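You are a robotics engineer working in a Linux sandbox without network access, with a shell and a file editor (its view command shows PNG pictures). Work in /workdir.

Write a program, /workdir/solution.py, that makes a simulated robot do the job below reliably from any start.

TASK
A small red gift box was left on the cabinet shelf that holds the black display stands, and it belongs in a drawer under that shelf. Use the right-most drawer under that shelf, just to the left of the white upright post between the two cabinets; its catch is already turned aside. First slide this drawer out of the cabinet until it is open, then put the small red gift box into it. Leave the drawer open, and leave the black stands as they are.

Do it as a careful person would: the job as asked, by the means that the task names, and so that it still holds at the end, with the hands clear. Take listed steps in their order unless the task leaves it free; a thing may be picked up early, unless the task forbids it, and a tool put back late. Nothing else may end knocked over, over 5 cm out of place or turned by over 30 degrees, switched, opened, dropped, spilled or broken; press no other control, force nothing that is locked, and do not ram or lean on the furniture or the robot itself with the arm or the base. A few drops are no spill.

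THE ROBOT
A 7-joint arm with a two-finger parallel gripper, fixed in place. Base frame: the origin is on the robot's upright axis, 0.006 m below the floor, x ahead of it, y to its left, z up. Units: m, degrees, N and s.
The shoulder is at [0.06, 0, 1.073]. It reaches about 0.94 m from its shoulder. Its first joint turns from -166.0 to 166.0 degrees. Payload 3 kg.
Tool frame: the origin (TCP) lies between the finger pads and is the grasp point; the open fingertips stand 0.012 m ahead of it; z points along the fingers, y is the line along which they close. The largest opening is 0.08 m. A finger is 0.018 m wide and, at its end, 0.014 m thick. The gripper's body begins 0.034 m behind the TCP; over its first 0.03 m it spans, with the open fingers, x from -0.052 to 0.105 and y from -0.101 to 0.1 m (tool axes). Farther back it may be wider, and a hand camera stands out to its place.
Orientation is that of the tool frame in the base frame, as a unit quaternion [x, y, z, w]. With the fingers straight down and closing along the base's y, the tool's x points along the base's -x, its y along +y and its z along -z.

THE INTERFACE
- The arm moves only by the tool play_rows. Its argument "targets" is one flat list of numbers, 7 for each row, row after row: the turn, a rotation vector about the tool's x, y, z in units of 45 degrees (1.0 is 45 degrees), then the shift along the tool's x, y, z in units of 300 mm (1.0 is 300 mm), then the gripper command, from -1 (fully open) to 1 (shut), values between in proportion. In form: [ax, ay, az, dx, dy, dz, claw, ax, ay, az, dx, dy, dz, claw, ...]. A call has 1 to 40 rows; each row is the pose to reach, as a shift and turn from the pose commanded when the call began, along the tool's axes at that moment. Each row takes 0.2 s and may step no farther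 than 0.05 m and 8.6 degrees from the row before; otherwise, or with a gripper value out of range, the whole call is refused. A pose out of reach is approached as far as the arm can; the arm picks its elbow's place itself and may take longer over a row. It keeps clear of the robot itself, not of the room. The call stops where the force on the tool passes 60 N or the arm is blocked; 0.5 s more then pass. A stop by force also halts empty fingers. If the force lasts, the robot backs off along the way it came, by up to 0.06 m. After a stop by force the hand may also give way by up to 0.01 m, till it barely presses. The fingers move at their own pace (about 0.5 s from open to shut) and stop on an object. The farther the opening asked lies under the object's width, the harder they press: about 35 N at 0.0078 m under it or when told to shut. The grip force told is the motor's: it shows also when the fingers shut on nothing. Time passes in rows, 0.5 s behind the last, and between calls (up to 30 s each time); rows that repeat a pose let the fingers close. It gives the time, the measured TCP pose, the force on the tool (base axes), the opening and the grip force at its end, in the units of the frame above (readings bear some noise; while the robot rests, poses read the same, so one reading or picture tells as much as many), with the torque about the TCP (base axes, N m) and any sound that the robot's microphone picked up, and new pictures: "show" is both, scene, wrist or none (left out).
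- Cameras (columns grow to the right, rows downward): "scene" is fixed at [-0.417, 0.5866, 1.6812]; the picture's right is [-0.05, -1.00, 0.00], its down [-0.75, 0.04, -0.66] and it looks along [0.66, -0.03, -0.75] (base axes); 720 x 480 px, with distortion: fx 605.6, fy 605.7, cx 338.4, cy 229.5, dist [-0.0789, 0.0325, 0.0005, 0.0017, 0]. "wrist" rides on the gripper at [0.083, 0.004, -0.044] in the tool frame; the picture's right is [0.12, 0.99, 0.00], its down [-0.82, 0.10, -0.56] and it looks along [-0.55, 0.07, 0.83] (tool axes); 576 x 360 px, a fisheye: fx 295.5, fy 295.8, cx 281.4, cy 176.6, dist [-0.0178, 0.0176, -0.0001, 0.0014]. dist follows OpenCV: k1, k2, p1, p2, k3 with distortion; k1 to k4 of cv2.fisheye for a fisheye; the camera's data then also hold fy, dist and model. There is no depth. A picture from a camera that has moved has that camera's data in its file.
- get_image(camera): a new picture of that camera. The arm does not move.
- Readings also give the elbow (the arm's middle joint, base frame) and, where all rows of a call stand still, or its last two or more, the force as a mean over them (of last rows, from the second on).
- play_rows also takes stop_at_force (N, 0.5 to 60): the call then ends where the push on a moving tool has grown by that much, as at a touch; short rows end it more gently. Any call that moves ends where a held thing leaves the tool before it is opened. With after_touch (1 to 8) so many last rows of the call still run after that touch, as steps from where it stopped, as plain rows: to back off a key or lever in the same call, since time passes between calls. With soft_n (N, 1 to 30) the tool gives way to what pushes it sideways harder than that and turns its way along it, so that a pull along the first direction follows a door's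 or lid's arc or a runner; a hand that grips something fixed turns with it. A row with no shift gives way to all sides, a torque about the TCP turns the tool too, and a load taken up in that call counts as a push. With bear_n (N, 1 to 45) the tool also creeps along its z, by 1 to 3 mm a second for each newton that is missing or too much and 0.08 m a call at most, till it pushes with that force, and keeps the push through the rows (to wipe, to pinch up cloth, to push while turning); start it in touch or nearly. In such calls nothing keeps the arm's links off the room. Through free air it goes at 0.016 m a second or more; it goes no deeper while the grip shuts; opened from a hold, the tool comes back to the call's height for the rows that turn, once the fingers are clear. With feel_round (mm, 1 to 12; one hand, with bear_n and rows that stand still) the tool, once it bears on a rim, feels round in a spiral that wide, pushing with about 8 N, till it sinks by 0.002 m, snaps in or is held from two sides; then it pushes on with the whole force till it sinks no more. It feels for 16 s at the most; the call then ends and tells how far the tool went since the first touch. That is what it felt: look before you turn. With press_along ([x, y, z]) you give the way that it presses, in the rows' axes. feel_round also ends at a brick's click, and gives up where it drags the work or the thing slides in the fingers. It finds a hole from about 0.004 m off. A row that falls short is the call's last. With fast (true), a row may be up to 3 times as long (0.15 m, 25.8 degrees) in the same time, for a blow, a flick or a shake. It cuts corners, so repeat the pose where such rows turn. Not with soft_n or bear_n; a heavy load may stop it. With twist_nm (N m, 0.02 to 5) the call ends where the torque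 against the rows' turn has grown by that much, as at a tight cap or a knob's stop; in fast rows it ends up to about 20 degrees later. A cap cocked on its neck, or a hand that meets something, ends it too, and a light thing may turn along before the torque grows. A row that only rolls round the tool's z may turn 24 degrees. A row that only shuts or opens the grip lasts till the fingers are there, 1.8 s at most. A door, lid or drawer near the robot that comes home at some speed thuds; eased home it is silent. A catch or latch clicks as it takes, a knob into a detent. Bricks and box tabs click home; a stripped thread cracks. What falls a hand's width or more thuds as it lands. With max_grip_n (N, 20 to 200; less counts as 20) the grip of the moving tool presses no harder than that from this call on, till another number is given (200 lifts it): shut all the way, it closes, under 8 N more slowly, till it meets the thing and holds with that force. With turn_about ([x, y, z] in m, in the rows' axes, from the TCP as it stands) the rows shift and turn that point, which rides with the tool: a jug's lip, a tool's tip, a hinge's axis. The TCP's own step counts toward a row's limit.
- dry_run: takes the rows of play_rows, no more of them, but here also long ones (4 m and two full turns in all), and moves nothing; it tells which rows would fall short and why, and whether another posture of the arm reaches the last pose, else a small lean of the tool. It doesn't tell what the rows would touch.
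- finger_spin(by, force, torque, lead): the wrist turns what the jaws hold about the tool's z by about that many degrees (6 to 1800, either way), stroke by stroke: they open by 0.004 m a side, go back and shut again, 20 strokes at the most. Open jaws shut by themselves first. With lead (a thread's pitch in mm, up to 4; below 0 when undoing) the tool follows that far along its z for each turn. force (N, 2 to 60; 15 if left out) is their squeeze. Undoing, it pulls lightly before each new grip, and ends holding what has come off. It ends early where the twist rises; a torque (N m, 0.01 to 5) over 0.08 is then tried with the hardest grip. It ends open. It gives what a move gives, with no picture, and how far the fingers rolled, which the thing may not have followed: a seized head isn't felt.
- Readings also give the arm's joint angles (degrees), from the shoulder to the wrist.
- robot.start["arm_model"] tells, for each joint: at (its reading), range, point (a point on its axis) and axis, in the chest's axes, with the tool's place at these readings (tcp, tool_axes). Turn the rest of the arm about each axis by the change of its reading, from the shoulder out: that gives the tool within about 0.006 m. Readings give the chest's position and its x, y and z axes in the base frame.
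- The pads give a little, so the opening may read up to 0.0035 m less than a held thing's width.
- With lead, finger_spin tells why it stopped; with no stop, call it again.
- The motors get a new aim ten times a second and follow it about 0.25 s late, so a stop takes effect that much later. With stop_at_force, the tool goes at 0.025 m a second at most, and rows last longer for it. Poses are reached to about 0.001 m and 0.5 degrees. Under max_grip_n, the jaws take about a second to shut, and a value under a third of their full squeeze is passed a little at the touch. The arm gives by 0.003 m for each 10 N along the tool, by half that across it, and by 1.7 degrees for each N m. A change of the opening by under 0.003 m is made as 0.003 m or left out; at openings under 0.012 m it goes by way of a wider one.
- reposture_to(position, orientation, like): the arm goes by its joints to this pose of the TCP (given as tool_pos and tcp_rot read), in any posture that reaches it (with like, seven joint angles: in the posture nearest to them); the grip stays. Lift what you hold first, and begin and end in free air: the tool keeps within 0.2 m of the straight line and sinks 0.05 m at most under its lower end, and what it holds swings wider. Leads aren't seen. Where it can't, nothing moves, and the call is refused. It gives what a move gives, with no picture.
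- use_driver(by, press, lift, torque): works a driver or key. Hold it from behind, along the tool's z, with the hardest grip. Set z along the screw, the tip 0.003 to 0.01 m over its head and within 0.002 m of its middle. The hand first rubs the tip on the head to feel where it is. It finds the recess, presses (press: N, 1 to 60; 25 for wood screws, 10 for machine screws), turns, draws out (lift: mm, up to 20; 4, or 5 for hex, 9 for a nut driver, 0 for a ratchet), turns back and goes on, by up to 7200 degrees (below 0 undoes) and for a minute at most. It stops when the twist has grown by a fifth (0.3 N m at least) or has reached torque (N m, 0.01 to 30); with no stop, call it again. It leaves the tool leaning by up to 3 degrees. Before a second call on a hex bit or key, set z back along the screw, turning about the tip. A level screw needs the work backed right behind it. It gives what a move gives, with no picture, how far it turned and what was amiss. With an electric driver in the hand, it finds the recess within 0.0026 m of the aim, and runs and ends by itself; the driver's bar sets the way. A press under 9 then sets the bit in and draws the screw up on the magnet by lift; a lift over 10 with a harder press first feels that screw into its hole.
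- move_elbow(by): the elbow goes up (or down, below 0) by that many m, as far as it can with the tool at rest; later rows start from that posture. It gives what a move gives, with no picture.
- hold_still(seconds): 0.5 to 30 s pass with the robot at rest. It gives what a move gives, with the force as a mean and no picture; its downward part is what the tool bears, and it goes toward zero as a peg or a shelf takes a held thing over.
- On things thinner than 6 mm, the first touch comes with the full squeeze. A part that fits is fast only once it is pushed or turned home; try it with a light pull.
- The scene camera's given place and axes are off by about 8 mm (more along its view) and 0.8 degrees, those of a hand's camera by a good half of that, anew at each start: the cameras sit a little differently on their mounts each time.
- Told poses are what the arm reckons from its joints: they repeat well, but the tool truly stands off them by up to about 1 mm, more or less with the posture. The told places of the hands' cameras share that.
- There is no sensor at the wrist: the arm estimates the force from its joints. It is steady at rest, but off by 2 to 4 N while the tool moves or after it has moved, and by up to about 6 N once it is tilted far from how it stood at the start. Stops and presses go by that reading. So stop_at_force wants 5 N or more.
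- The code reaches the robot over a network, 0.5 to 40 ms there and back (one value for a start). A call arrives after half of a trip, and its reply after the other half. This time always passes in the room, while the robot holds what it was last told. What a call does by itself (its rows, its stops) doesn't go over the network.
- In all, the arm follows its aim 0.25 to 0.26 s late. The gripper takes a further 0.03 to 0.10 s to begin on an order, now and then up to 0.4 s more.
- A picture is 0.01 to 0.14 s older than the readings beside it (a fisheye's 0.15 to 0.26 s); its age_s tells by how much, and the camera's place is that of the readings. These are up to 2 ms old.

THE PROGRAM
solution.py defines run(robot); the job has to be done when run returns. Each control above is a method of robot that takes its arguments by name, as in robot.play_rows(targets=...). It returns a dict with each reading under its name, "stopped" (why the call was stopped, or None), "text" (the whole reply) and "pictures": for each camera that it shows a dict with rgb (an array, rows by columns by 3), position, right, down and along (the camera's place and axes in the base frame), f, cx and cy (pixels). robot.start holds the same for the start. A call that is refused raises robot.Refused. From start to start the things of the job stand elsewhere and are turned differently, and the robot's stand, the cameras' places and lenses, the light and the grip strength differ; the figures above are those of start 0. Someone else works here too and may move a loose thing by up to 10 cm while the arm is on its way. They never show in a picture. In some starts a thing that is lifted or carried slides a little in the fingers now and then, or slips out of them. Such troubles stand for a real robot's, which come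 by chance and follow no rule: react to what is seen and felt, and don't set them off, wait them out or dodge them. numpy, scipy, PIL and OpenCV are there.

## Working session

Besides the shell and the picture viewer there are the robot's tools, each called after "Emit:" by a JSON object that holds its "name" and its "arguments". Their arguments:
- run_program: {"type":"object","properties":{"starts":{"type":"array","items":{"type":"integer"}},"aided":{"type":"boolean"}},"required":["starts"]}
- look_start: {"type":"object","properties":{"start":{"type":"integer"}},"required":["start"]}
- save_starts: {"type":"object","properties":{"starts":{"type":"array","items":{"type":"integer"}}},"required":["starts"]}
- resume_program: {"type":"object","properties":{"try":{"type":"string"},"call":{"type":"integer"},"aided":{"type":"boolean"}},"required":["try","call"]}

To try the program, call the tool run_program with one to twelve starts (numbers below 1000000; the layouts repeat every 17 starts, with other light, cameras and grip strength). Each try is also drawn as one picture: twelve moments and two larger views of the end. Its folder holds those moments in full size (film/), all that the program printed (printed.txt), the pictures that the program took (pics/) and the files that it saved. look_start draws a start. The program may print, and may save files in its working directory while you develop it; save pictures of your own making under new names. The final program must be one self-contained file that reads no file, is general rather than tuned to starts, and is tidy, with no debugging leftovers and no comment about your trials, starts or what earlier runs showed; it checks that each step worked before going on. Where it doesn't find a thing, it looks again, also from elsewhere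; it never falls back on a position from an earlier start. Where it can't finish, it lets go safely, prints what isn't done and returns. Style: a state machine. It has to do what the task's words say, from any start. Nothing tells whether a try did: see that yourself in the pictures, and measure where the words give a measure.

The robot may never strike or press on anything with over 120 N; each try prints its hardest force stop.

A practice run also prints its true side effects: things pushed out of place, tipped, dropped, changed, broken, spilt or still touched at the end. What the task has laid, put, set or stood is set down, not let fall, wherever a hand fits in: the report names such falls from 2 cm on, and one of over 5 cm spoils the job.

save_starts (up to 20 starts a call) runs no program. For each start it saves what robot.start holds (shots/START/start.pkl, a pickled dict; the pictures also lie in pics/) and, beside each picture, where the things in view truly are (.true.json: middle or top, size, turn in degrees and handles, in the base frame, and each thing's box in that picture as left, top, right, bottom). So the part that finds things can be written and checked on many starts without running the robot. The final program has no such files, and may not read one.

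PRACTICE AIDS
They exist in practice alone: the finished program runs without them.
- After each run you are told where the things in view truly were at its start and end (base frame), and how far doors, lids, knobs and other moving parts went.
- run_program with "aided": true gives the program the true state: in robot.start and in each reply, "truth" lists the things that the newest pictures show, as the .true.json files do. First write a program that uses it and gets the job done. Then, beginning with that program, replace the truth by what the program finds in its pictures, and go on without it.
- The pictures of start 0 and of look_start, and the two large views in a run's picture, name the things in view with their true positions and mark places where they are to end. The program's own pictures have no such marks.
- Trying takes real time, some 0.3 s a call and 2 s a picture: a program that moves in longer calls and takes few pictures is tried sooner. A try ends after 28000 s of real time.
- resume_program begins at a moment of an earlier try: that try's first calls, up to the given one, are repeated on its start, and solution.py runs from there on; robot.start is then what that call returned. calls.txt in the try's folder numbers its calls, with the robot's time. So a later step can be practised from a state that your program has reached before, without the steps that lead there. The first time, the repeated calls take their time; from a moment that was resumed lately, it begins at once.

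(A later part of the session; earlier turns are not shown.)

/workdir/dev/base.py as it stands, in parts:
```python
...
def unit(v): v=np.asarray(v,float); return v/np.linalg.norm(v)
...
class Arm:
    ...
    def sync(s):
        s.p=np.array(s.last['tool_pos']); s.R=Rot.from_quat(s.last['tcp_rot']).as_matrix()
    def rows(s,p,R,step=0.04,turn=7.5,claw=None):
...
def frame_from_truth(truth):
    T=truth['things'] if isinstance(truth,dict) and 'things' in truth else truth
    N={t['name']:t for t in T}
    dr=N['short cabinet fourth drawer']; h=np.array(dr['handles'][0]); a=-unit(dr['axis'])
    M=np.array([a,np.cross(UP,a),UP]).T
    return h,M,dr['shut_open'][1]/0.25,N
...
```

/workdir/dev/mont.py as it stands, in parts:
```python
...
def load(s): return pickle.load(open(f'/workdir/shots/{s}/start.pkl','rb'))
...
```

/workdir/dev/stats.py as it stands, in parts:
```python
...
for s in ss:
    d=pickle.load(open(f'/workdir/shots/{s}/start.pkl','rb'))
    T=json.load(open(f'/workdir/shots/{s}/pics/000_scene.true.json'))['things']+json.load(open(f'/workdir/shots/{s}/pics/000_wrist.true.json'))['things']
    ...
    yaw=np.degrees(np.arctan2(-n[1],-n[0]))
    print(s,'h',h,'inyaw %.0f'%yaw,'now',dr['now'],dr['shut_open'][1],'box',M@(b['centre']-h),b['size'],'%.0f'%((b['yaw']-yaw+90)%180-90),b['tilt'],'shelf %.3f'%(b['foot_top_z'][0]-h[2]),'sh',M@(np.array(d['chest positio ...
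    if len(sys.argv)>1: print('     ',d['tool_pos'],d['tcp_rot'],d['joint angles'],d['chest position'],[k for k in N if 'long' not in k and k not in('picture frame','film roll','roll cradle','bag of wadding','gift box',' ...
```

View /workdir/dev/w.png

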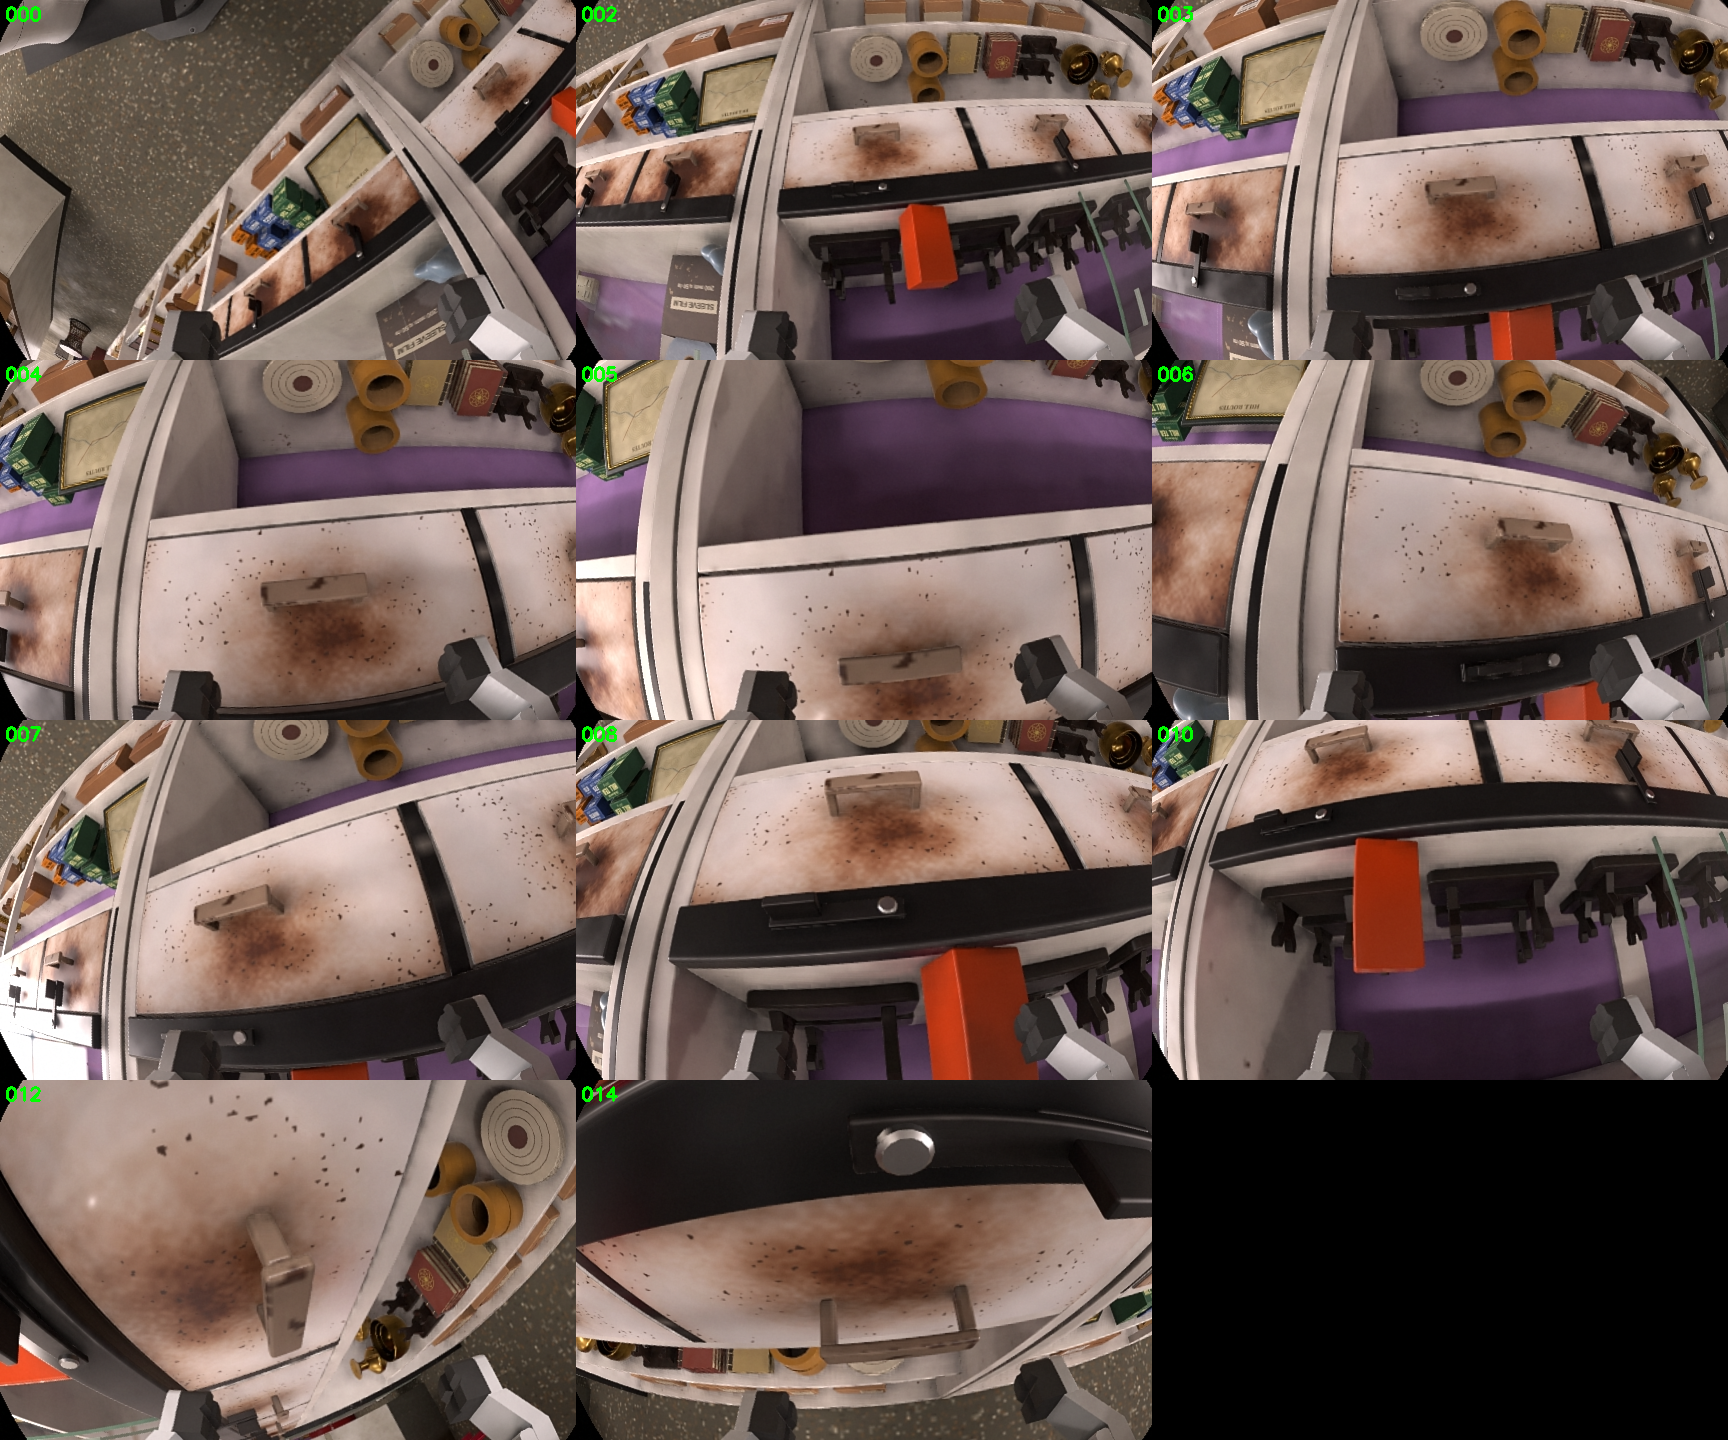

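```bash
cd /workdir; cat > dev/cam.py <<'E'
import numpy as np, cv2
class Cam:
    def __init__(s,p):
        s.rgb=np.asarray(p['rgb'],np.uint8); s.pos=np.array(p['position'],float)
        u,_,vt=np.linalg.svd(np.array([p['right'],p['down'],p['along']],float)); s.R=u@vt
        s.f=np.array([p['f'],p.get('fy',p['f'])]); s.c=np.array([p['cx'],p['cy']]); s.d=np.array(p.get('dist',np.zeros(5)),float); s.fish=p.get('model')=='fisheye'
        s.K=np.array([[s.f[0],0,s.c[0]],[0,s.f[1],s.c[1]],[0,0,1]])
    def project(s,P):
        X=(np.asarray(P,float)-s.pos)@s.R.T; x,y,z=X[...,0],X[...,1],X[...,2]; d=s.d
        if s.fish:
            r=np.hypot(x,y)+1e-12; t=np.arctan2(r,z); t2=t*t
            k=t*(1+t2*(d[0]+t2*(d[1]+t2*(d[2]+t2*d[3]))))/r; uv=np.stack([x*k,y*k],-1); uv[t>1.4]=1e3
        else:
            z=np.maximum(z,1e-6); x=x/z;y=y/z; r2=x*x+y*y; k=1+r2*(d[0]+r2*(d[1]+r2*d[4]))
            uv=np.stack([x*k+2*d[2]*x*y+d[3]*(r2+2*x*x),y*k+d[2]*(r2+2*y*y)+2*d[3]*x*y],-1); uv[r2>1.5]=1e3
        return uv*s.f+s.c
    def rays(s,uv):
        uv=np.asarray(uv,float).reshape(-1,1,2)
        n=(cv2.fisheye.undistortPoints(uv,s.K,s.d) if s.fish else cv2.undistortPoints(uv,s.K,s.d)).reshape(-1,2)
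        r=np.c_[n,np.ones(len(n))]@s.R
        return r/np.linalg.norm(r,axis=1,keepdims=True)
    def sample(s,P,im=None):
        uv=s.project(P).astype(np.float32)
        return cv2.remap(s.rgb if im is None else im,uv[...,0],uv[...,1],cv2.INTER_LINEAR)
E
cat > dev/ortho.py <<'E'
import sys; sys.path.insert(0,'/workdir/dev')
from base import *; from cam import *
log=pickle.load(open('/workdir/runs/004_start3/log.pkl','rb'))
h,M,s,N=frame_from_truth(log[0][1]['truth'])
print(N.keys())
for tag,r in log:
    for t in r['truth']: N[t['name']+str(np.round(t['centre'],2))]=t
for k,t in N.items():
    if '[' in k and 'picture' not in k: print(t['name'],M.T@(t['centre']-h)/s,np.array(t.get('size',0))/s,(np.array(t.get('foot_top_z',h[2]))-h[2])/s, M.T@(t['pivot']-h)/s if 'pivot' in t else '')
ims=[]
y,z=np.meshgrid(np.arange(0.2,-0.22,-0.0005),np.arange(0.14,-0.1,-0.0005))
for tag,r in log:
    if tag in('v0','v1','v2','v4','v5','v6'):
        c=Cam(r['pictures']['wrist'])
        P=h+s*np.stack([0*y+0.026,y,z],-1)@M.T
        im=c.sample(P)[:,:,::-1].copy()
        for yy in np.arange(-0.2,0.21,0.02):
            for zz in np.arange(-0.1,0.15,0.02):
                cv2.circle(im,(int(round((0.2-yy)*2000)),int(round((0.14-zz)*2000))),1 if abs(yy)+abs(zz)>1e-6 else 3,(0,255,0),-1)
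        cv2.putText(im,tag+str(np.round(M.T@(c.pos-h)/s,3)),(5,20),0,0.6,(0,255,0),2)
        ims.append(im)
cv2.imwrite('/workdir/dev/w.png',np.vstack([np.hstack(ims[i:i+2]) for i in (0,2,4)]))
E
python3 dev/ortho.py
```

```text
dict_keys(['short cabinet fourth drawer', 'gift box', 'bag of wadding', 'short cabinet fourth drawer catch', 'long cabinet first drawer catch', 'display stand', 'plate easel', 'picture frame', 'brass wall plate'])
short cabinet fourth drawer [ 0.1422 -0.0013 -0.0163] 0.0 0.0 
gift box [0.0481 0.0472 0.1674] [0.0402 0.05   0.1   ] [0.1152 0.2196] 
bag of wadding [ 0.094  -0.256   0.1489] 0.0 0.0 
short cabinet fourth drawer catch [ 0.0118 -0.0422  0.0957] 0.0 0.0 [ 0.0115 -0.0007  0.0957]
long cabinet first drawer catch [ 0.0101 -0.3427  0.0543] 0.0 0.0 [ 0.0101 -0.3427  0.0957]
display stand [ 0.1187 -0.0499  0.1554] [0.138  0.0674 0.0804] [0.1152 0.1957] 
plate easel [0.1599 0.0011 0.4859] [0.1098 0.1098 0.1402] [0.4163 0.5565] 
brass wall plate [0.1552 0.0026 0.5337] [0.2272 0.0609 0.2207] [0.4228 0.6446] 
display stand [0.1258 0.1446 0.1554] [0.138  0.0674 0.0804] [0.1152 0.1957] 
short cabinet third drawer catch [0.0125 0.2945 0.0543] 0.0 0.0 [0.0125 0.2945 0.0957]
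display stand [ 0.214  -0.0461  0.1554] [0.138  0.0674 0.0804] [0.1152 0.1957] 
display stand [0.2188 0.143  0.1554] [0.138  0.0674 0.0804] [0.1152 0.1957] 
display stand [0.1246 0.3183 0.1554] [0.138  0.0674 0.0804] [0.1152 0.1957] 
short cabinet third drawer [ 0.1432  0.2939 -0.0163] 0.0 0.0 
long cabinet first drawer [ 0.1423 -0.3433 -0.0163] 0.0 0.0 
display stand [0.2183 0.3267 0.1554] [0.138  0.0674 0.0804] [0.1152 0.1957] 
tape roll [ 0.1226  0.1661 -0.3902] [0.0978 0.0978 0.0478] [-0.4141 -0.3663] 
polishing mop [ 0.1366  0.0256 -0.4304] [0.1467 0.1467 0.0207] [-0.4413 -0.4196] 
roll cradle [ 0.2608 -0.3548  0.1978] [0.15   0.2207 0.1652] [0.1152 0.2804] 
film roll [ 0.2569 -0.354   0.3293] [0.1239 0.2    0.1239] [0.2663 0.3913] 
display stand [0.124  0.502  0.1554] [0.138  0.0674 0.0804] [0.1152 0.1957] 
```

View /workdir/dev/w.png

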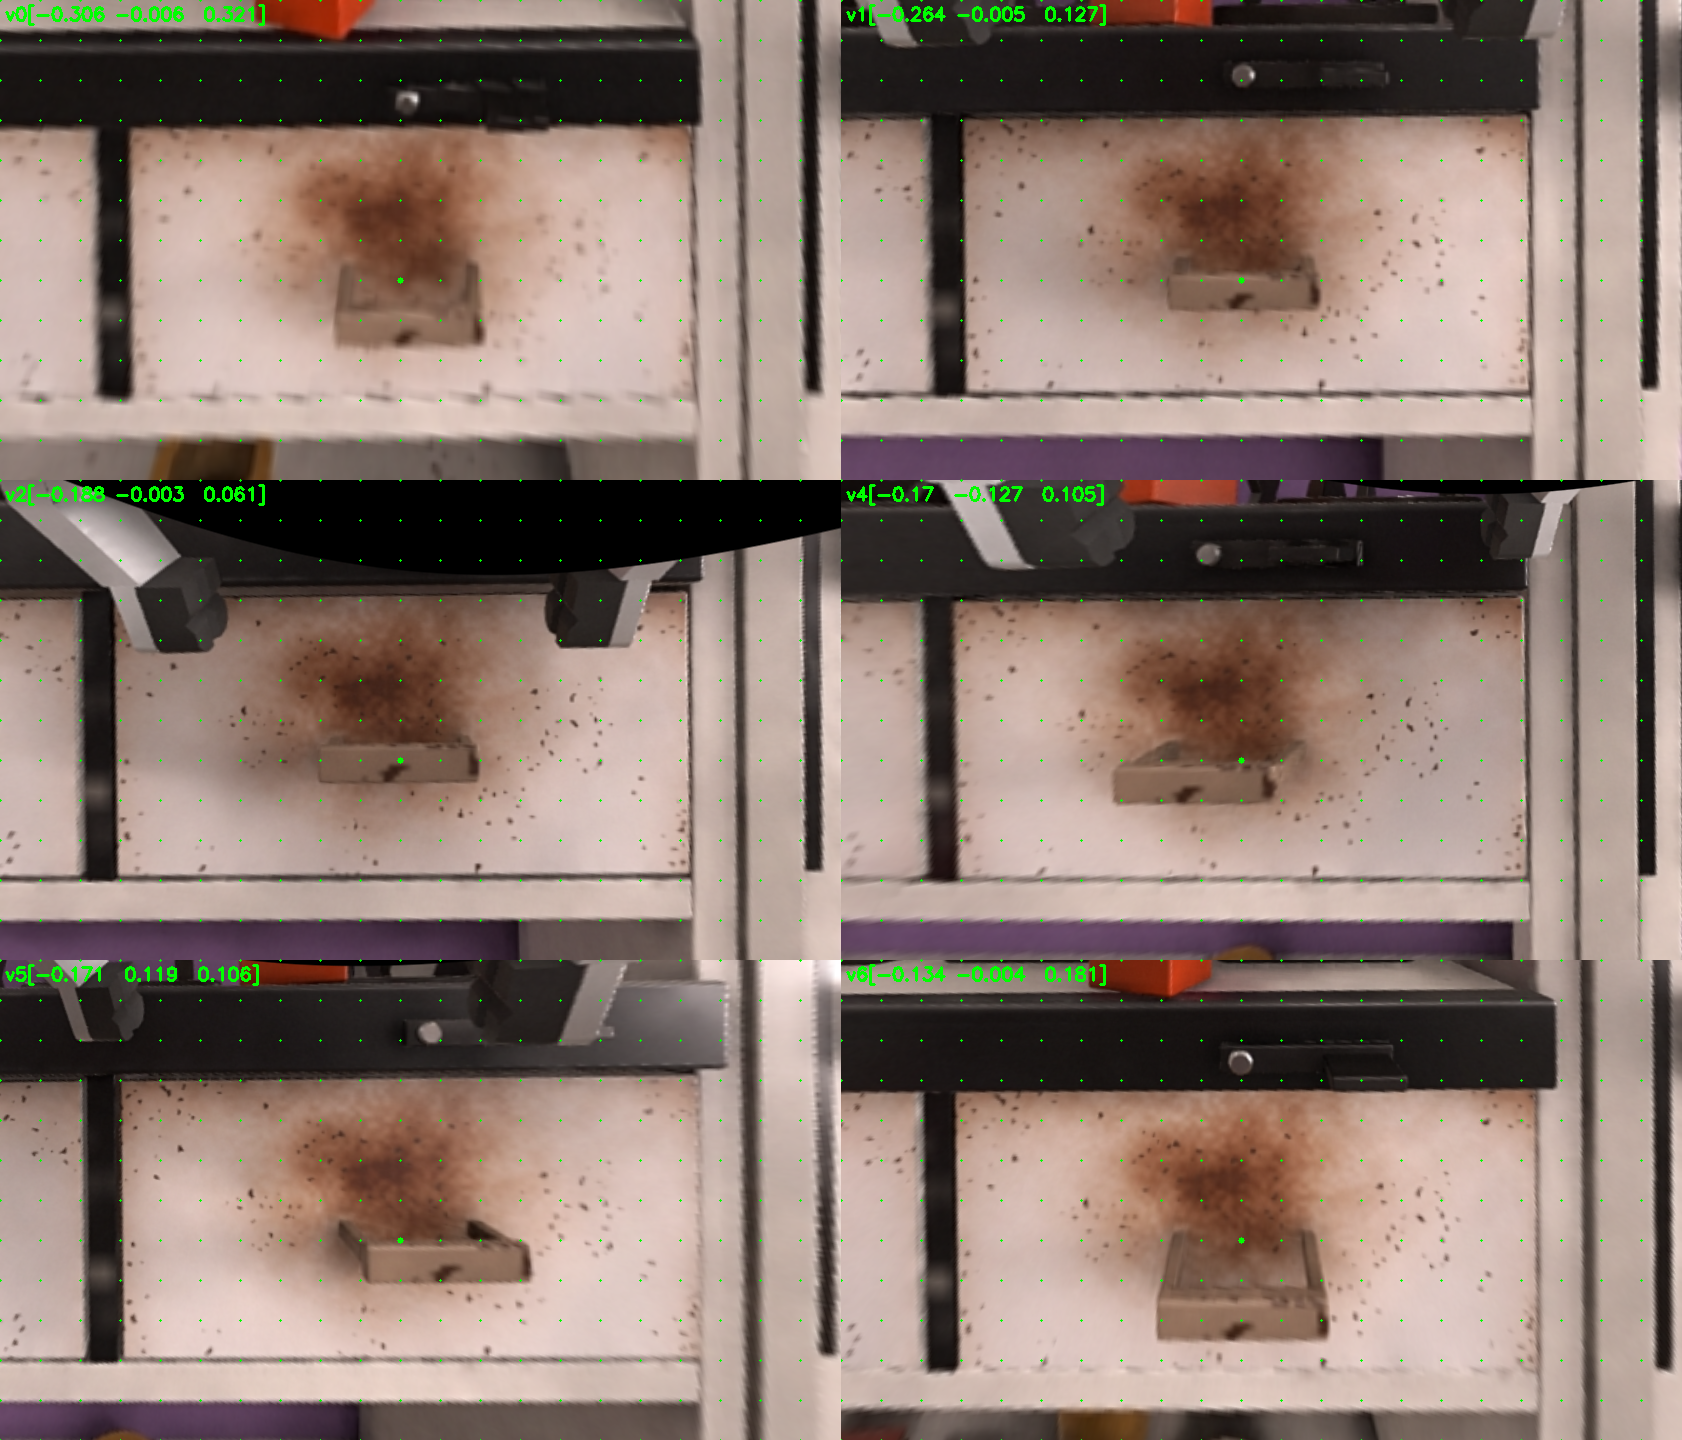

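```bash
cd /workdir; cat > dev/mast.py <<'E'
import sys; sys.path.insert(0,'/workdir/dev')
from base import *; from cam import *
def load(s): return pickle.load(open(f'/workdir/shots/{s}/start.pkl','rb'))
def hit(s,uv,z):
    c=Cam(load(s)['pictures']['scene']); r=c.rays(uv); return c.pos+r*((z-c.pos[2])/r[:,2])[:,None]
print(hit(15,[(462,400),(415,340),(455,410),(545,390)],0.74))
print(hit(9,[(112,402)],0.74)); print(hit(4,[(65,300)],0.74)); print(hit(13,[(178,420)],0.74)); print(hit(0,[(513,327)],0.74))
def tri(obs):
    A=np.zeros((3,3));b=np.zeros(3)
    for s,uv in obs:
        c=Cam(load(s)['pictures']['scene']); r=c.rays([uv])[0]; P=np.eye(3)-np.outer(r,r); A+=P; b+=P@c.pos
    return np.linalg.solve(A,b)
print('top',tri([(7,(553,135)),(11,(586,190)),(15,(488,168)),(5,(700,20))]))
print('collar',tri([(7,(522,272)),(11,(548,308)),(5,(600,300))]))
print('label',tri([(7,(456,160)),(11,(496,215)),(5,(470,30))]))
ims=[]
for s in (7,11,15,13,28,40):
    c=Cam(load(s)['pictures']['scene']); im=c.rgb[:,:,::-1].copy()
    def box(lo,hi,col):
        import itertools
        V=np.array(list(itertools.product(*zip(lo,hi))))
        for i in range(8):
            for j in range(i):
                if bin(i^j).count('1')==1:
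                    p=c.project(np.linspace(V[i],V[j],20)); p=p[np.abs(p).max(1)<3000]
                    cv2.polylines(im,[p.astype(np.int32)],False,col,1)
    box((-0.2,-0.2,0.70),(0.2,0.2,0.74),(0,255,0))
    cv2.putText(im,str(s),(5,25),0,0.8,(0,255,0),2); ims.append(im)
cv2.imwrite('/workdir/dev/w.png',np.vstack([np.hstack(ims[i:i+2]) for i in (0,2,4)]))
E
python3 dev/mast.py
```

```text
[[-0.1775  0.1532  0.74  ]
 [ 0.1583  0.1999  0.74  ]
 [-0.2138  0.1933  0.74  ]
 [-0.2091 -0.1401  0.74  ]]
[[-0.1741  0.1557  0.74  ]]
[[-0.1562  0.183   0.74  ]]
[[-0.1369  0.2052  0.74  ]]
[[0.1621 0.237  0.74  ]]
top [-0.1644  0.1632  1.5689]
collar [-0.1752  0.1749  1.4102]
label [-0.1971  0.2592  1.5537]
```

```bash
cd /workdir; sed -i 's/    box((-0.2,-0.2,0.70),(0.2,0.2,0.74),(0,255,0))/    box((-0.22,-0.15,0.70),(0.17,0.23,0.74),(0,255,0)); box((-0.195,0.145,0.74),(-0.145,0.195,1.58),(0,0,255)); box((-0.22,0.1,1.52),(-0.12,0.29,1.61),(255,0,0))/' dev/mast.py; python3 dev/mast.py >/dev/null
```

```text
(no output)
```

View /workdir/dev/w.png

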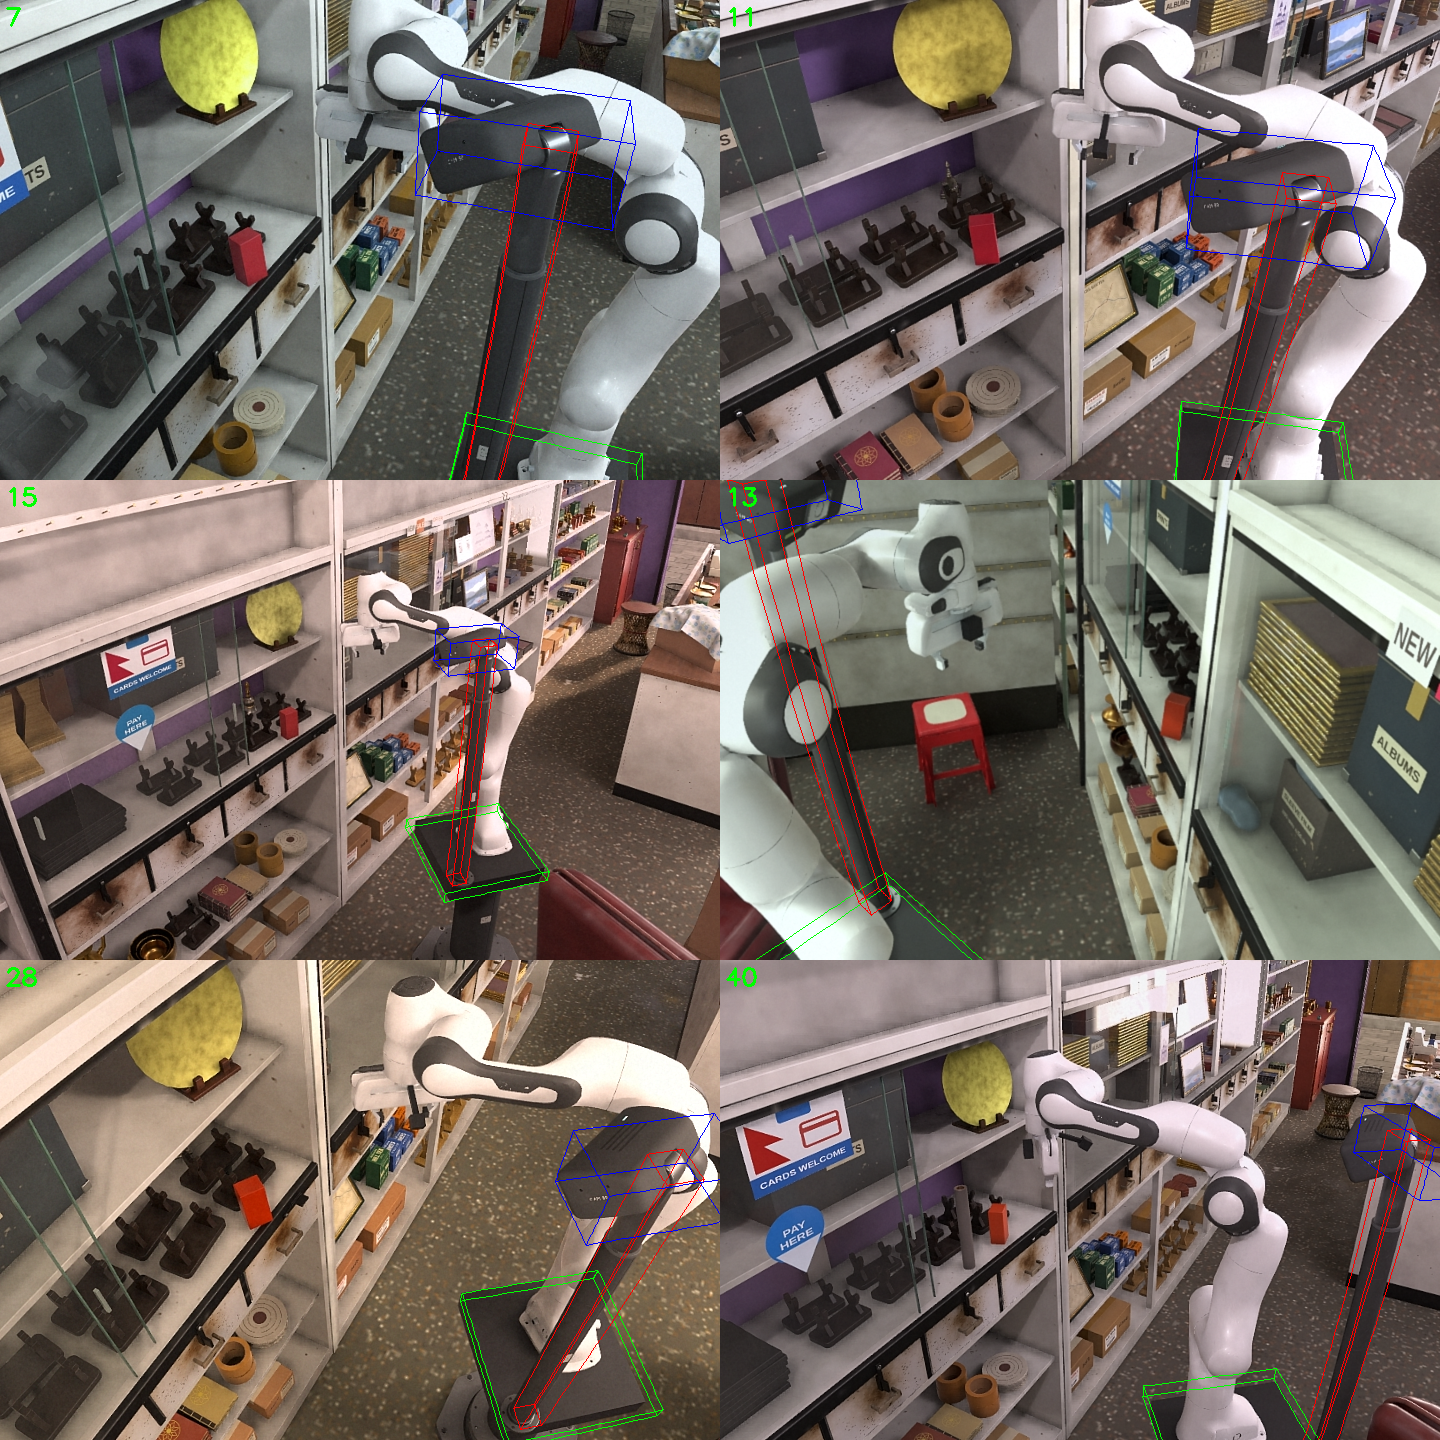

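```bash
cd /workdir; cat > dev/hand.py <<'E'
import sys; sys.path.insert(0,'/workdir/dev')
from base import *; from cam import *
def load(s): return pickle.load(open(f'/workdir/shots/{s}/start.pkl','rb'))
res=[]
for s in range(57):
    d=load(s); c=Cam(d['pictures']['scene']); R=Rot.from_quat(d['tcp_rot']).as_matrix(); p=np.array(d['tool_pos'])
    v=unit(R.T@(c.pos-p-R@[0,0,-0.08])); uv=c.project(np.array([p+R@[0,0,-0.16],p]))
    if (uv>0).all() and (uv<[720,480]).all(): res.append((s,v))
ims=[]
for ax,other in ((1,0),(0,1)):
    for s,v in sorted(res,key=lambda r:-abs(r[1][ax]))[:4 if ax else 2]:
        d=load(s); c=Cam(d['pictures']['scene']); R=Rot.from_quat(d['tcp_rot']).as_matrix(); p=np.array(d['tool_pos'])
        a,z=np.meshgrid(np.arange(-0.14,0.14,0.0005),np.arange(-0.22,0.04,0.0005)); P=np.zeros(a.shape+(3,)); P[...,other]=a; P[...,2]=z
        im=c.sample(p+P@R.T)[:,:,::-1].copy()
        for i in range(0,560,40):
            for j in range(0,520,40): cv2.circle(im,(i,j),3 if (i,j)==(280,440) else 1,(0,255,0),-1)
        cv2.putText(im,f'{s} {np.round(v,2)}',(5,25),0,0.7,(0,255,0),2); ims.append(im)
cv2.imwrite('/workdir/dev/w.png',np.vstack([np.hstack(ims[i:i+3]) for i in (0,3)]))
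E
python3 dev/hand.py
```

```text
(no output)
```

View /workdir/dev/w.png

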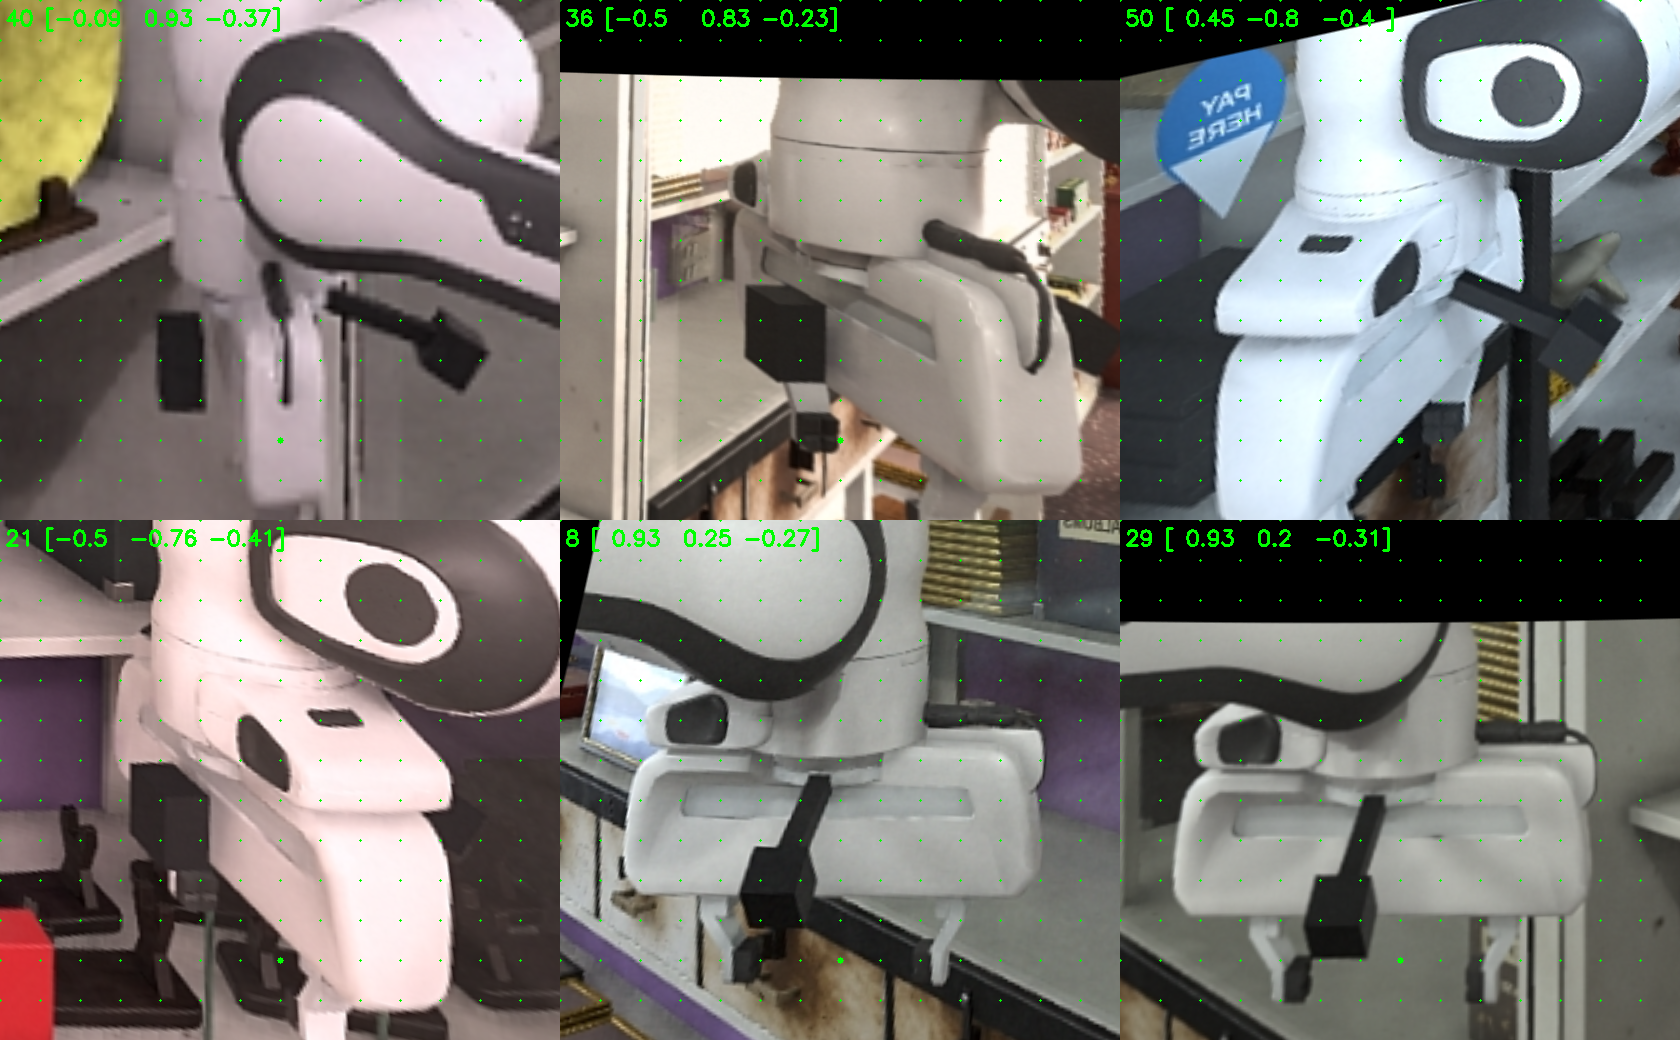

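```bash
cd /workdir; mkdir -p src; cat > src/00_head.py <<'E'
"""Open the right-most drawer of the short cabinet and put the red gift box into it.

The cabinet frame has its origin in the handle of the shut drawer, x into the cabinet,
y to the left and z up. Cabinet measures are nominal: they are multiplied by the scale
that the cameras find. Lengths are in metres and angles in degrees unless noted.
"""
import itertools
from dataclasses import dataclass, replace

import cv2
import numpy as np
from scipy.optimize import least_squares
from scipy.spatial import cKDTree
from scipy.spatial.transform import Rotation

UP = np.array([0.0, 0.0, 1.0])


class StepFailed(Exception):
    """A step did not work; the state machine decides how to go on."""


def unit(v):
    v = np.asarray(v, float)
    return v / np.maximum(np.linalg.norm(v, axis=-1, keepdims=True), 1e-12)


def turn(axes, *degrees):
    """Rotation matrix from Euler angles."""
    angles = degrees if len(degrees) > 1 else degrees[0]
    return Rotation.from_euler(axes, angles, degrees=True).as_matrix()


def tool_axes(yaw, pitch, roll=0.0):
    """Tool pointing along yaw and down by pitch; at roll 0 the camera is under the hand."""
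    level = np.array([[0.0, 0.0, 1.0], [0.0, 1.0, 0.0], [-1.0, 0.0, 0.0]])
    return turn("ZY", yaw, pitch) @ level @ turn("z", roll)


def grid(*ranges):
    return np.array(list(itertools.product(*ranges)), float)


E
cat > src/40_kin.py <<'E'
# --------------------------------------------------------------------------- kinematics

# Spheres (x, y, z, radius) that cover the hand without its fingers, in tool axes.
HAND_SPHERES = np.array(
    [(0, y, -0.053, 0.022) for y in np.linspace(-0.081, 0.081, 7)]
    + [(0, y, -0.082, 0.030) for y in (-0.074, -0.037, 0, 0.037, 0.074)]
    + [(0, -0.064, -0.120, 0.028), (0, 0.076, -0.108, 0.024), (0, 0, -0.130, 0.048)]
    + [(0.088, 0, -0.051, 0.022), (0.050, 0, -0.070, 0.012)]
    + [(-0.040, y, z, 0.015) for y in (-0.011, 0.011) for z in (-0.045, -0.068)])

# The robot's own stand, foot and camera mast as (low corner, high corner) in the base frame.
ROBOT_BLOCKS = np.array([
    [(-0.23, -0.16, 0.00), (0.18, 0.23, 0.745)],
    [(-0.10, -0.09, 0.70), (0.14, 0.09, 0.88)],
    [(-0.20, 0.14, 0.70), (-0.14, 0.20, 1.60)],
    [(-0.25, 0.08, 1.49), (-0.07, 0.30, 1.64)]])


def finger_spheres(gap):
    side = gap / 2
    return np.array([(0, sign * (side + out), z, r) for sign in (-1, 1) for out, z, r in
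                     ((0.007, 0.003, 0.010), (0.011, -0.012, 0.011), (0.016, -0.027, 0.012))])


def block_distance(points, blocks):
    """Signed distance from points (..., 3) to the nearest axis-aligned block."""
    beyond = np.abs(points[..., None, :] - blocks.mean(1)) - (blocks[:, 1] - blocks[:, 0]) / 2
    outside = np.linalg.norm(np.maximum(beyond, 0), axis=-1)
    return (outside + np.minimum(beyond.max(-1), 0)).min(-1)


class ArmModel:
    """Kinematics for many postures at once; joint angles are rows of radians."""

    def __init__(self, start):
        model = start["arm_model"]
        chest, origin = np.array(start["chest axes"]), np.array(start["chest position"])
        self.zero = np.radians(model["at"])
        self.low, self.high = np.radians(model["range"]).T
        self.points = origin + np.array(model["point"]) @ chest
        self.axes = unit(np.array(model["axis"]) @ chest)
        self.tcp = origin + np.array(model["tcp"]) @ chest
        self.tool = Rotation.from_matrix((np.array(model["tool_axes"]) @ chest).T).as_matrix()
        self.shoulder = self.points[0]
        p, a = self.points, self.axes
        spheres = (
            [(0, p[0] - d * UP, 0.068) for d in (0.07, 0.14, 0.21)]
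            + [(1, p[1] + d * a[1], 0.064) for d in (-0.07, 0.0, 0.07)]
            + [(1, p[1] + d * a[2], 0.064) for d in (0.09, 0.17, 0.25)]
            + [(3, p[3] + d * a[3], 0.060) for d in (-0.055, 0.055)]
            + [(4, p[4] - d * a[4], 0.060) for d in (0.30, 0.22)]
            + [(4, p[4] - d * a[4] + s * a[5], r) for d, s, r in
               ((0.16, 0.055, 0.045), (0.08, 0.09, 0.036), (0.0, 0.08, 0.052), (0.0, 0.0, 0.055))]
            + [(5, p[6] + d * a[6], 0.050) for d in (-0.04, 0.02)])
        self.links, self.centres, self.radii = (np.array(column) for column in zip(*spheres))
        self.trunk = self.links <= 1
        self.wrist = np.linalg.norm(self.centres - p[4], axis=1) < 0.15

    def _chain(self, q):
        """Rotation and shift of each link against the model's posture."""
        rot, shift = np.tile(np.eye(3), (len(q), 1, 1)), np.zeros((len(q), 3))
        rots, shifts = [], []
        for angle, axis, point in zip((q - self.zero).T, self.axes, self.points):
            cross = np.cross(np.eye(3), axis)
            step = (np.eye(3) + np.sin(angle)[:, None, None] * cross
                    + (1 - np.cos(angle))[:, None, None] * (cross @ cross))
            shift = shift + np.einsum("nij,nj->ni", rot, point - step @ point)
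            rot = rot @ step
            rots.append(rot)
            shifts.append(shift)
        return np.stack(rots, 1), np.stack(shifts, 1)

    def body(self, q):
        """TCP positions, tool axes and the centres of the arm's spheres."""
        rots, shifts = self._chain(q)
        centres = np.einsum("nkij,kj->nki", rots[:, self.links], self.centres)
        return (rots[:, 6] @ self.tcp + shifts[:, 6], rots[:, 6] @ self.tool,
                centres + shifts[:, self.links])

    def joint_room(self, q):
        """Degrees left to the nearest joint limit."""
        return np.degrees(np.minimum(q - self.low, self.high - q).min(-1))

    def solve(self, pos, rot, seeds, rounds=30):
        """Damped least-squares inverse kinematics; also tells which postures arrived."""
        q = np.array(seeds, float)
        for _ in range(rounds):
            rots, shifts = self._chain(q)
            tcp = rots[:, 6] @ self.tcp + shifts[:, 6]
            twist = Rotation.from_matrix(rot @ (rots[:, 6] @ self.tool).transpose(0, 2, 1))
            error = np.hstack([pos - tcp, 0.3 * twist.as_rotvec()])
            arrived = np.linalg.norm(error, axis=1) < 5e-4
            if arrived.all():
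                break
            axes = np.einsum("nkij,kj->nki", rots, self.axes)
            points = np.einsum("nkij,kj->nki", rots, self.points) + shifts
            jac_t = np.concatenate([np.cross(axes, tcp[:, None] - points), 0.3 * axes], 2)
            normal = jac_t.transpose(0, 2, 1) @ jac_t + 2e-4 * np.eye(6)
            step = (jac_t @ np.linalg.solve(normal, error[..., None]))[..., 0]
            step /= np.maximum(1, np.abs(step).max(1, keepdims=True) / 0.4)
            q = np.clip(q + step, self.low, self.high)
        return q, arrived


E
cat > dev/lib.py <<'E'
import glob,pickle,json,sys,time
for f in sorted(glob.glob('/workdir/src/[0-8]*.py')): exec(compile(open(f).read(),f,'exec'),globals())
np.set_printoptions(precision=3,suppress=True,linewidth=220)
def load(s): return pickle.load(open(f'/workdir/shots/{s}/start.pkl','rb'))
def truth(s): return json.load(open(f'/workdir/shots/{s}/pics/000_scene.true.json'))['things']+json.load(open(f'/workdir/shots/{s}/pics/000_wrist.true.json'))['things']
def frame_from_truth(T):
    N={t['name']:t for t in T}
    dr=N['short cabinet fourth drawer']; a=-unit(dr['axis']); h=np.array(dr['handles'][0])+a*dr['now']
    M=np.array([a,np.cross(UP,a),UP]).T
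    return h,M,dr['shut_open'][1]/0.25,N
E
cat > dev/pull.py <<'E'
from lib import *
rng=np.random.default_rng(0)
for st in range(17):
    d=load(st); m=ArmModel(d); h,M,s,N=frame_from_truth(truth(st))
    cands=grid(range(-60,61,10),(0,12),(-90,90)); K=24
    R=np.repeat([M@tool_axes(*c) for c in cands],K,0)
    az=np.arctan2(*(h-m.shoulder)[1::-1])
    seeds=np.radians([0,10,0,120,0,50,-45])+np.radians([60,30,60,20,150,50,150])*rng.uniform(-1,1,(len(R),7)); seeds[:,0]+=az
    q=seeds; alive=np.ones(len(R),bool); reach=np.zeros(len(R))-1
    for i,o in enumerate(np.linspace(0,0.25,11)):
        q2,ok=m.solve(h-M[:,0]*o*s,R,q,40 if i==0 else 8)
        p,Rt,C=m.body(q2); H=p[:,None]+np.einsum('nij,kj->nki',Rt,HAND_SPHERES[:,:3])
        A=np.concatenate([C[:,m.wrist],H],1); r=np.r_[m.radii[m.wrist],HAND_SPHERES[:,3]]
        self_=(np.linalg.norm(A[:,:,None]-C[:,None,m.trunk],axis=-1)-r[:,None]-m.radii[m.trunk]).min((1,2))
        B=np.concatenate([C[:,~m.trunk],H],1); rb=np.r_[m.radii[~m.trunk],HAND_SPHERES[:,3]]
        st_=(block_distance(B,ROBOT_BLOCKS)-rb).min(1)
        cab=(-((B-h)@M[:,0])+0.02*s-rb).min(1)
        alive&=ok&(m.joint_room(q2)>8)&(self_>0.025)&(st_>0.02)&(cab>0.008)
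        if i: alive&=np.abs(q2-q).max(1)<0.35
        q=q2; reach[alive]=o
    r=reach.reshape(13,2,2,K).max(-1)
    print(st,M.T@(m.shoulder-h))
    for j in (0,1): print('   roll',(-90,90)[j],' '.join('%3d'%max(-1,x*100) for x in r[:,1,j]))
E
cd dev; time python3 pull.py
```

```text
0 [-0.5   -0.424  0.231]
   roll -90  -1  -1  25  25  25  25  25  25  25  -1  -1  -1  -1
   roll 90  -1  -1  -1  -1  25  25  25  25  25  -1  -1  -1  -1
1 [-0.563  0.033  0.11 ]
   roll -90  -1  -1  12  12  10  -1  -1  -1  10  -1  -1  -1  -1
   roll 90  -1  -1  -1  -1  10  -1  -1  -1  12  15  15  -1  -1
2 [-0.617  0.125  0.216]
   roll -90  -1  -1  25  20  -1  -1  -1  25  25  -1  -1  -1  -1
   roll 90  -1  -1  -1  -1  -1  -1  -1  25  25  25  25  -1  -1
3 [-0.637 -0.35   0.235]
   roll -90  -1  -1  25  25  25  25  25  25  -1  -1  -1  -1  -1
   roll 90  -1  -1  -1  -1  25  25  25  25  -1  -1  -1  -1  -1
4 [-0.617  0.4    0.236]
   roll -90  -1  -1  -1  -1  -1  25  25  -1  -1  -1  -1  -1  -1
   roll 90  -1  -1  -1  -1  25  25  25  25  25  25  25  -1  -1
5 [-0.563 -0.243  0.13 ]
   roll -90  -1  -1  22  22  25  25  22  -1  -1  -1  -1  -1  -1
   roll 90  -1  -1  -1  -1  25  25  22  -1  -1  -1   5  -1  -1
6 [-0.606  0.184  0.138]
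   roll -90  -1  -1  20  -1  -1  -1  20  22  25  -1  -1  -1  -1
   roll 90  -1  -1  -1  -1  -1  -1  20  22  25  25  25  -1  -1
7 [-0.642  0.11   0.152]
   roll -90  -1  -1  22  20  -1  -1  -1  22  22  -1  -1  -1  -1
   roll 90  -1  -1  -1  -1  -1  -1  -1  22  22  25  25  -1  -1
8 [-0.666 -0.215  0.23 ]
   roll -90  -1  -1  25  25  25  25  25  -1  -1  -1  -1  -1  -1
   roll 90  -1  -1  -1  -1  25  25  25  -1  -1  -1  25  -1  -1
9 [-0.565  0.234  0.217]
   roll -90  -1  -1  10  -1  -1  -1  25  25  25  -1  -1  -1  -1
   roll 90  -1  -1  -1  -1  -1  -1  25  25  25  25  25  -1  -1
10 [-0.679 -0.283  0.211]
   roll -90  -1  -1  25  25  25  25  25  -1  -1  -1  -1  -1  -1
   roll 90  -1  -1  -1  -1  25  25  25  -1  -1  -1  10  -1  -1
11 [-0.601 -0.231  0.132]
   roll -90  -1  -1  25  25  25  25  25  -1  -1  -1  -1  -1  -1
   roll 90  -1  -1  -1  -1  25  25  25  -1  -1  -1  10  -1  -1
12 [-0.622 -0.04   0.215]
   roll -90  -1  -1  25  25  22  22  -1  -1  20  -1  -1  -1  -1
   roll 90  -1  -1  -1  -1  22  -1  -1  -1  22  22  25  -1  -1
13 [-0.605 -0.414  0.221]
   roll -90  -1  -1  25  25  25  25  25  25  17  -1  -1  -1  -1
   roll 90  -1  -1  -1  -1  25  25  25  25  20  -1  -1  -1  -1
14 [-0.567 -0.265  0.228]
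   roll -90  -1  -1  25  25  25  25  25  25  -1  -1  -1  -1  -1
   roll 90  -1  -1  -1  -1  25  25  25  25  -1  -1  12  -1  -1
15 [-0.586 -0.21   0.134]
   roll -90  -1  -1  25  25  25  22  20  -1  -1  -1  -1  -1  -1
   roll 90  -1  -1  -1  -1  25  22  20  -1  -1  -1  12  -1  -1
16 [-0.654  0.462  0.236]
   roll -90  -1  -1  -1  -1  25  25  -1  -1  -1  -1  -1  -1  -1
   roll 90  -1  -1  -1  -1  25  25  25  25  25  25  25  -1  -1
real	0m13.747s
user	0m13.176s
sys	0m0.687s
```

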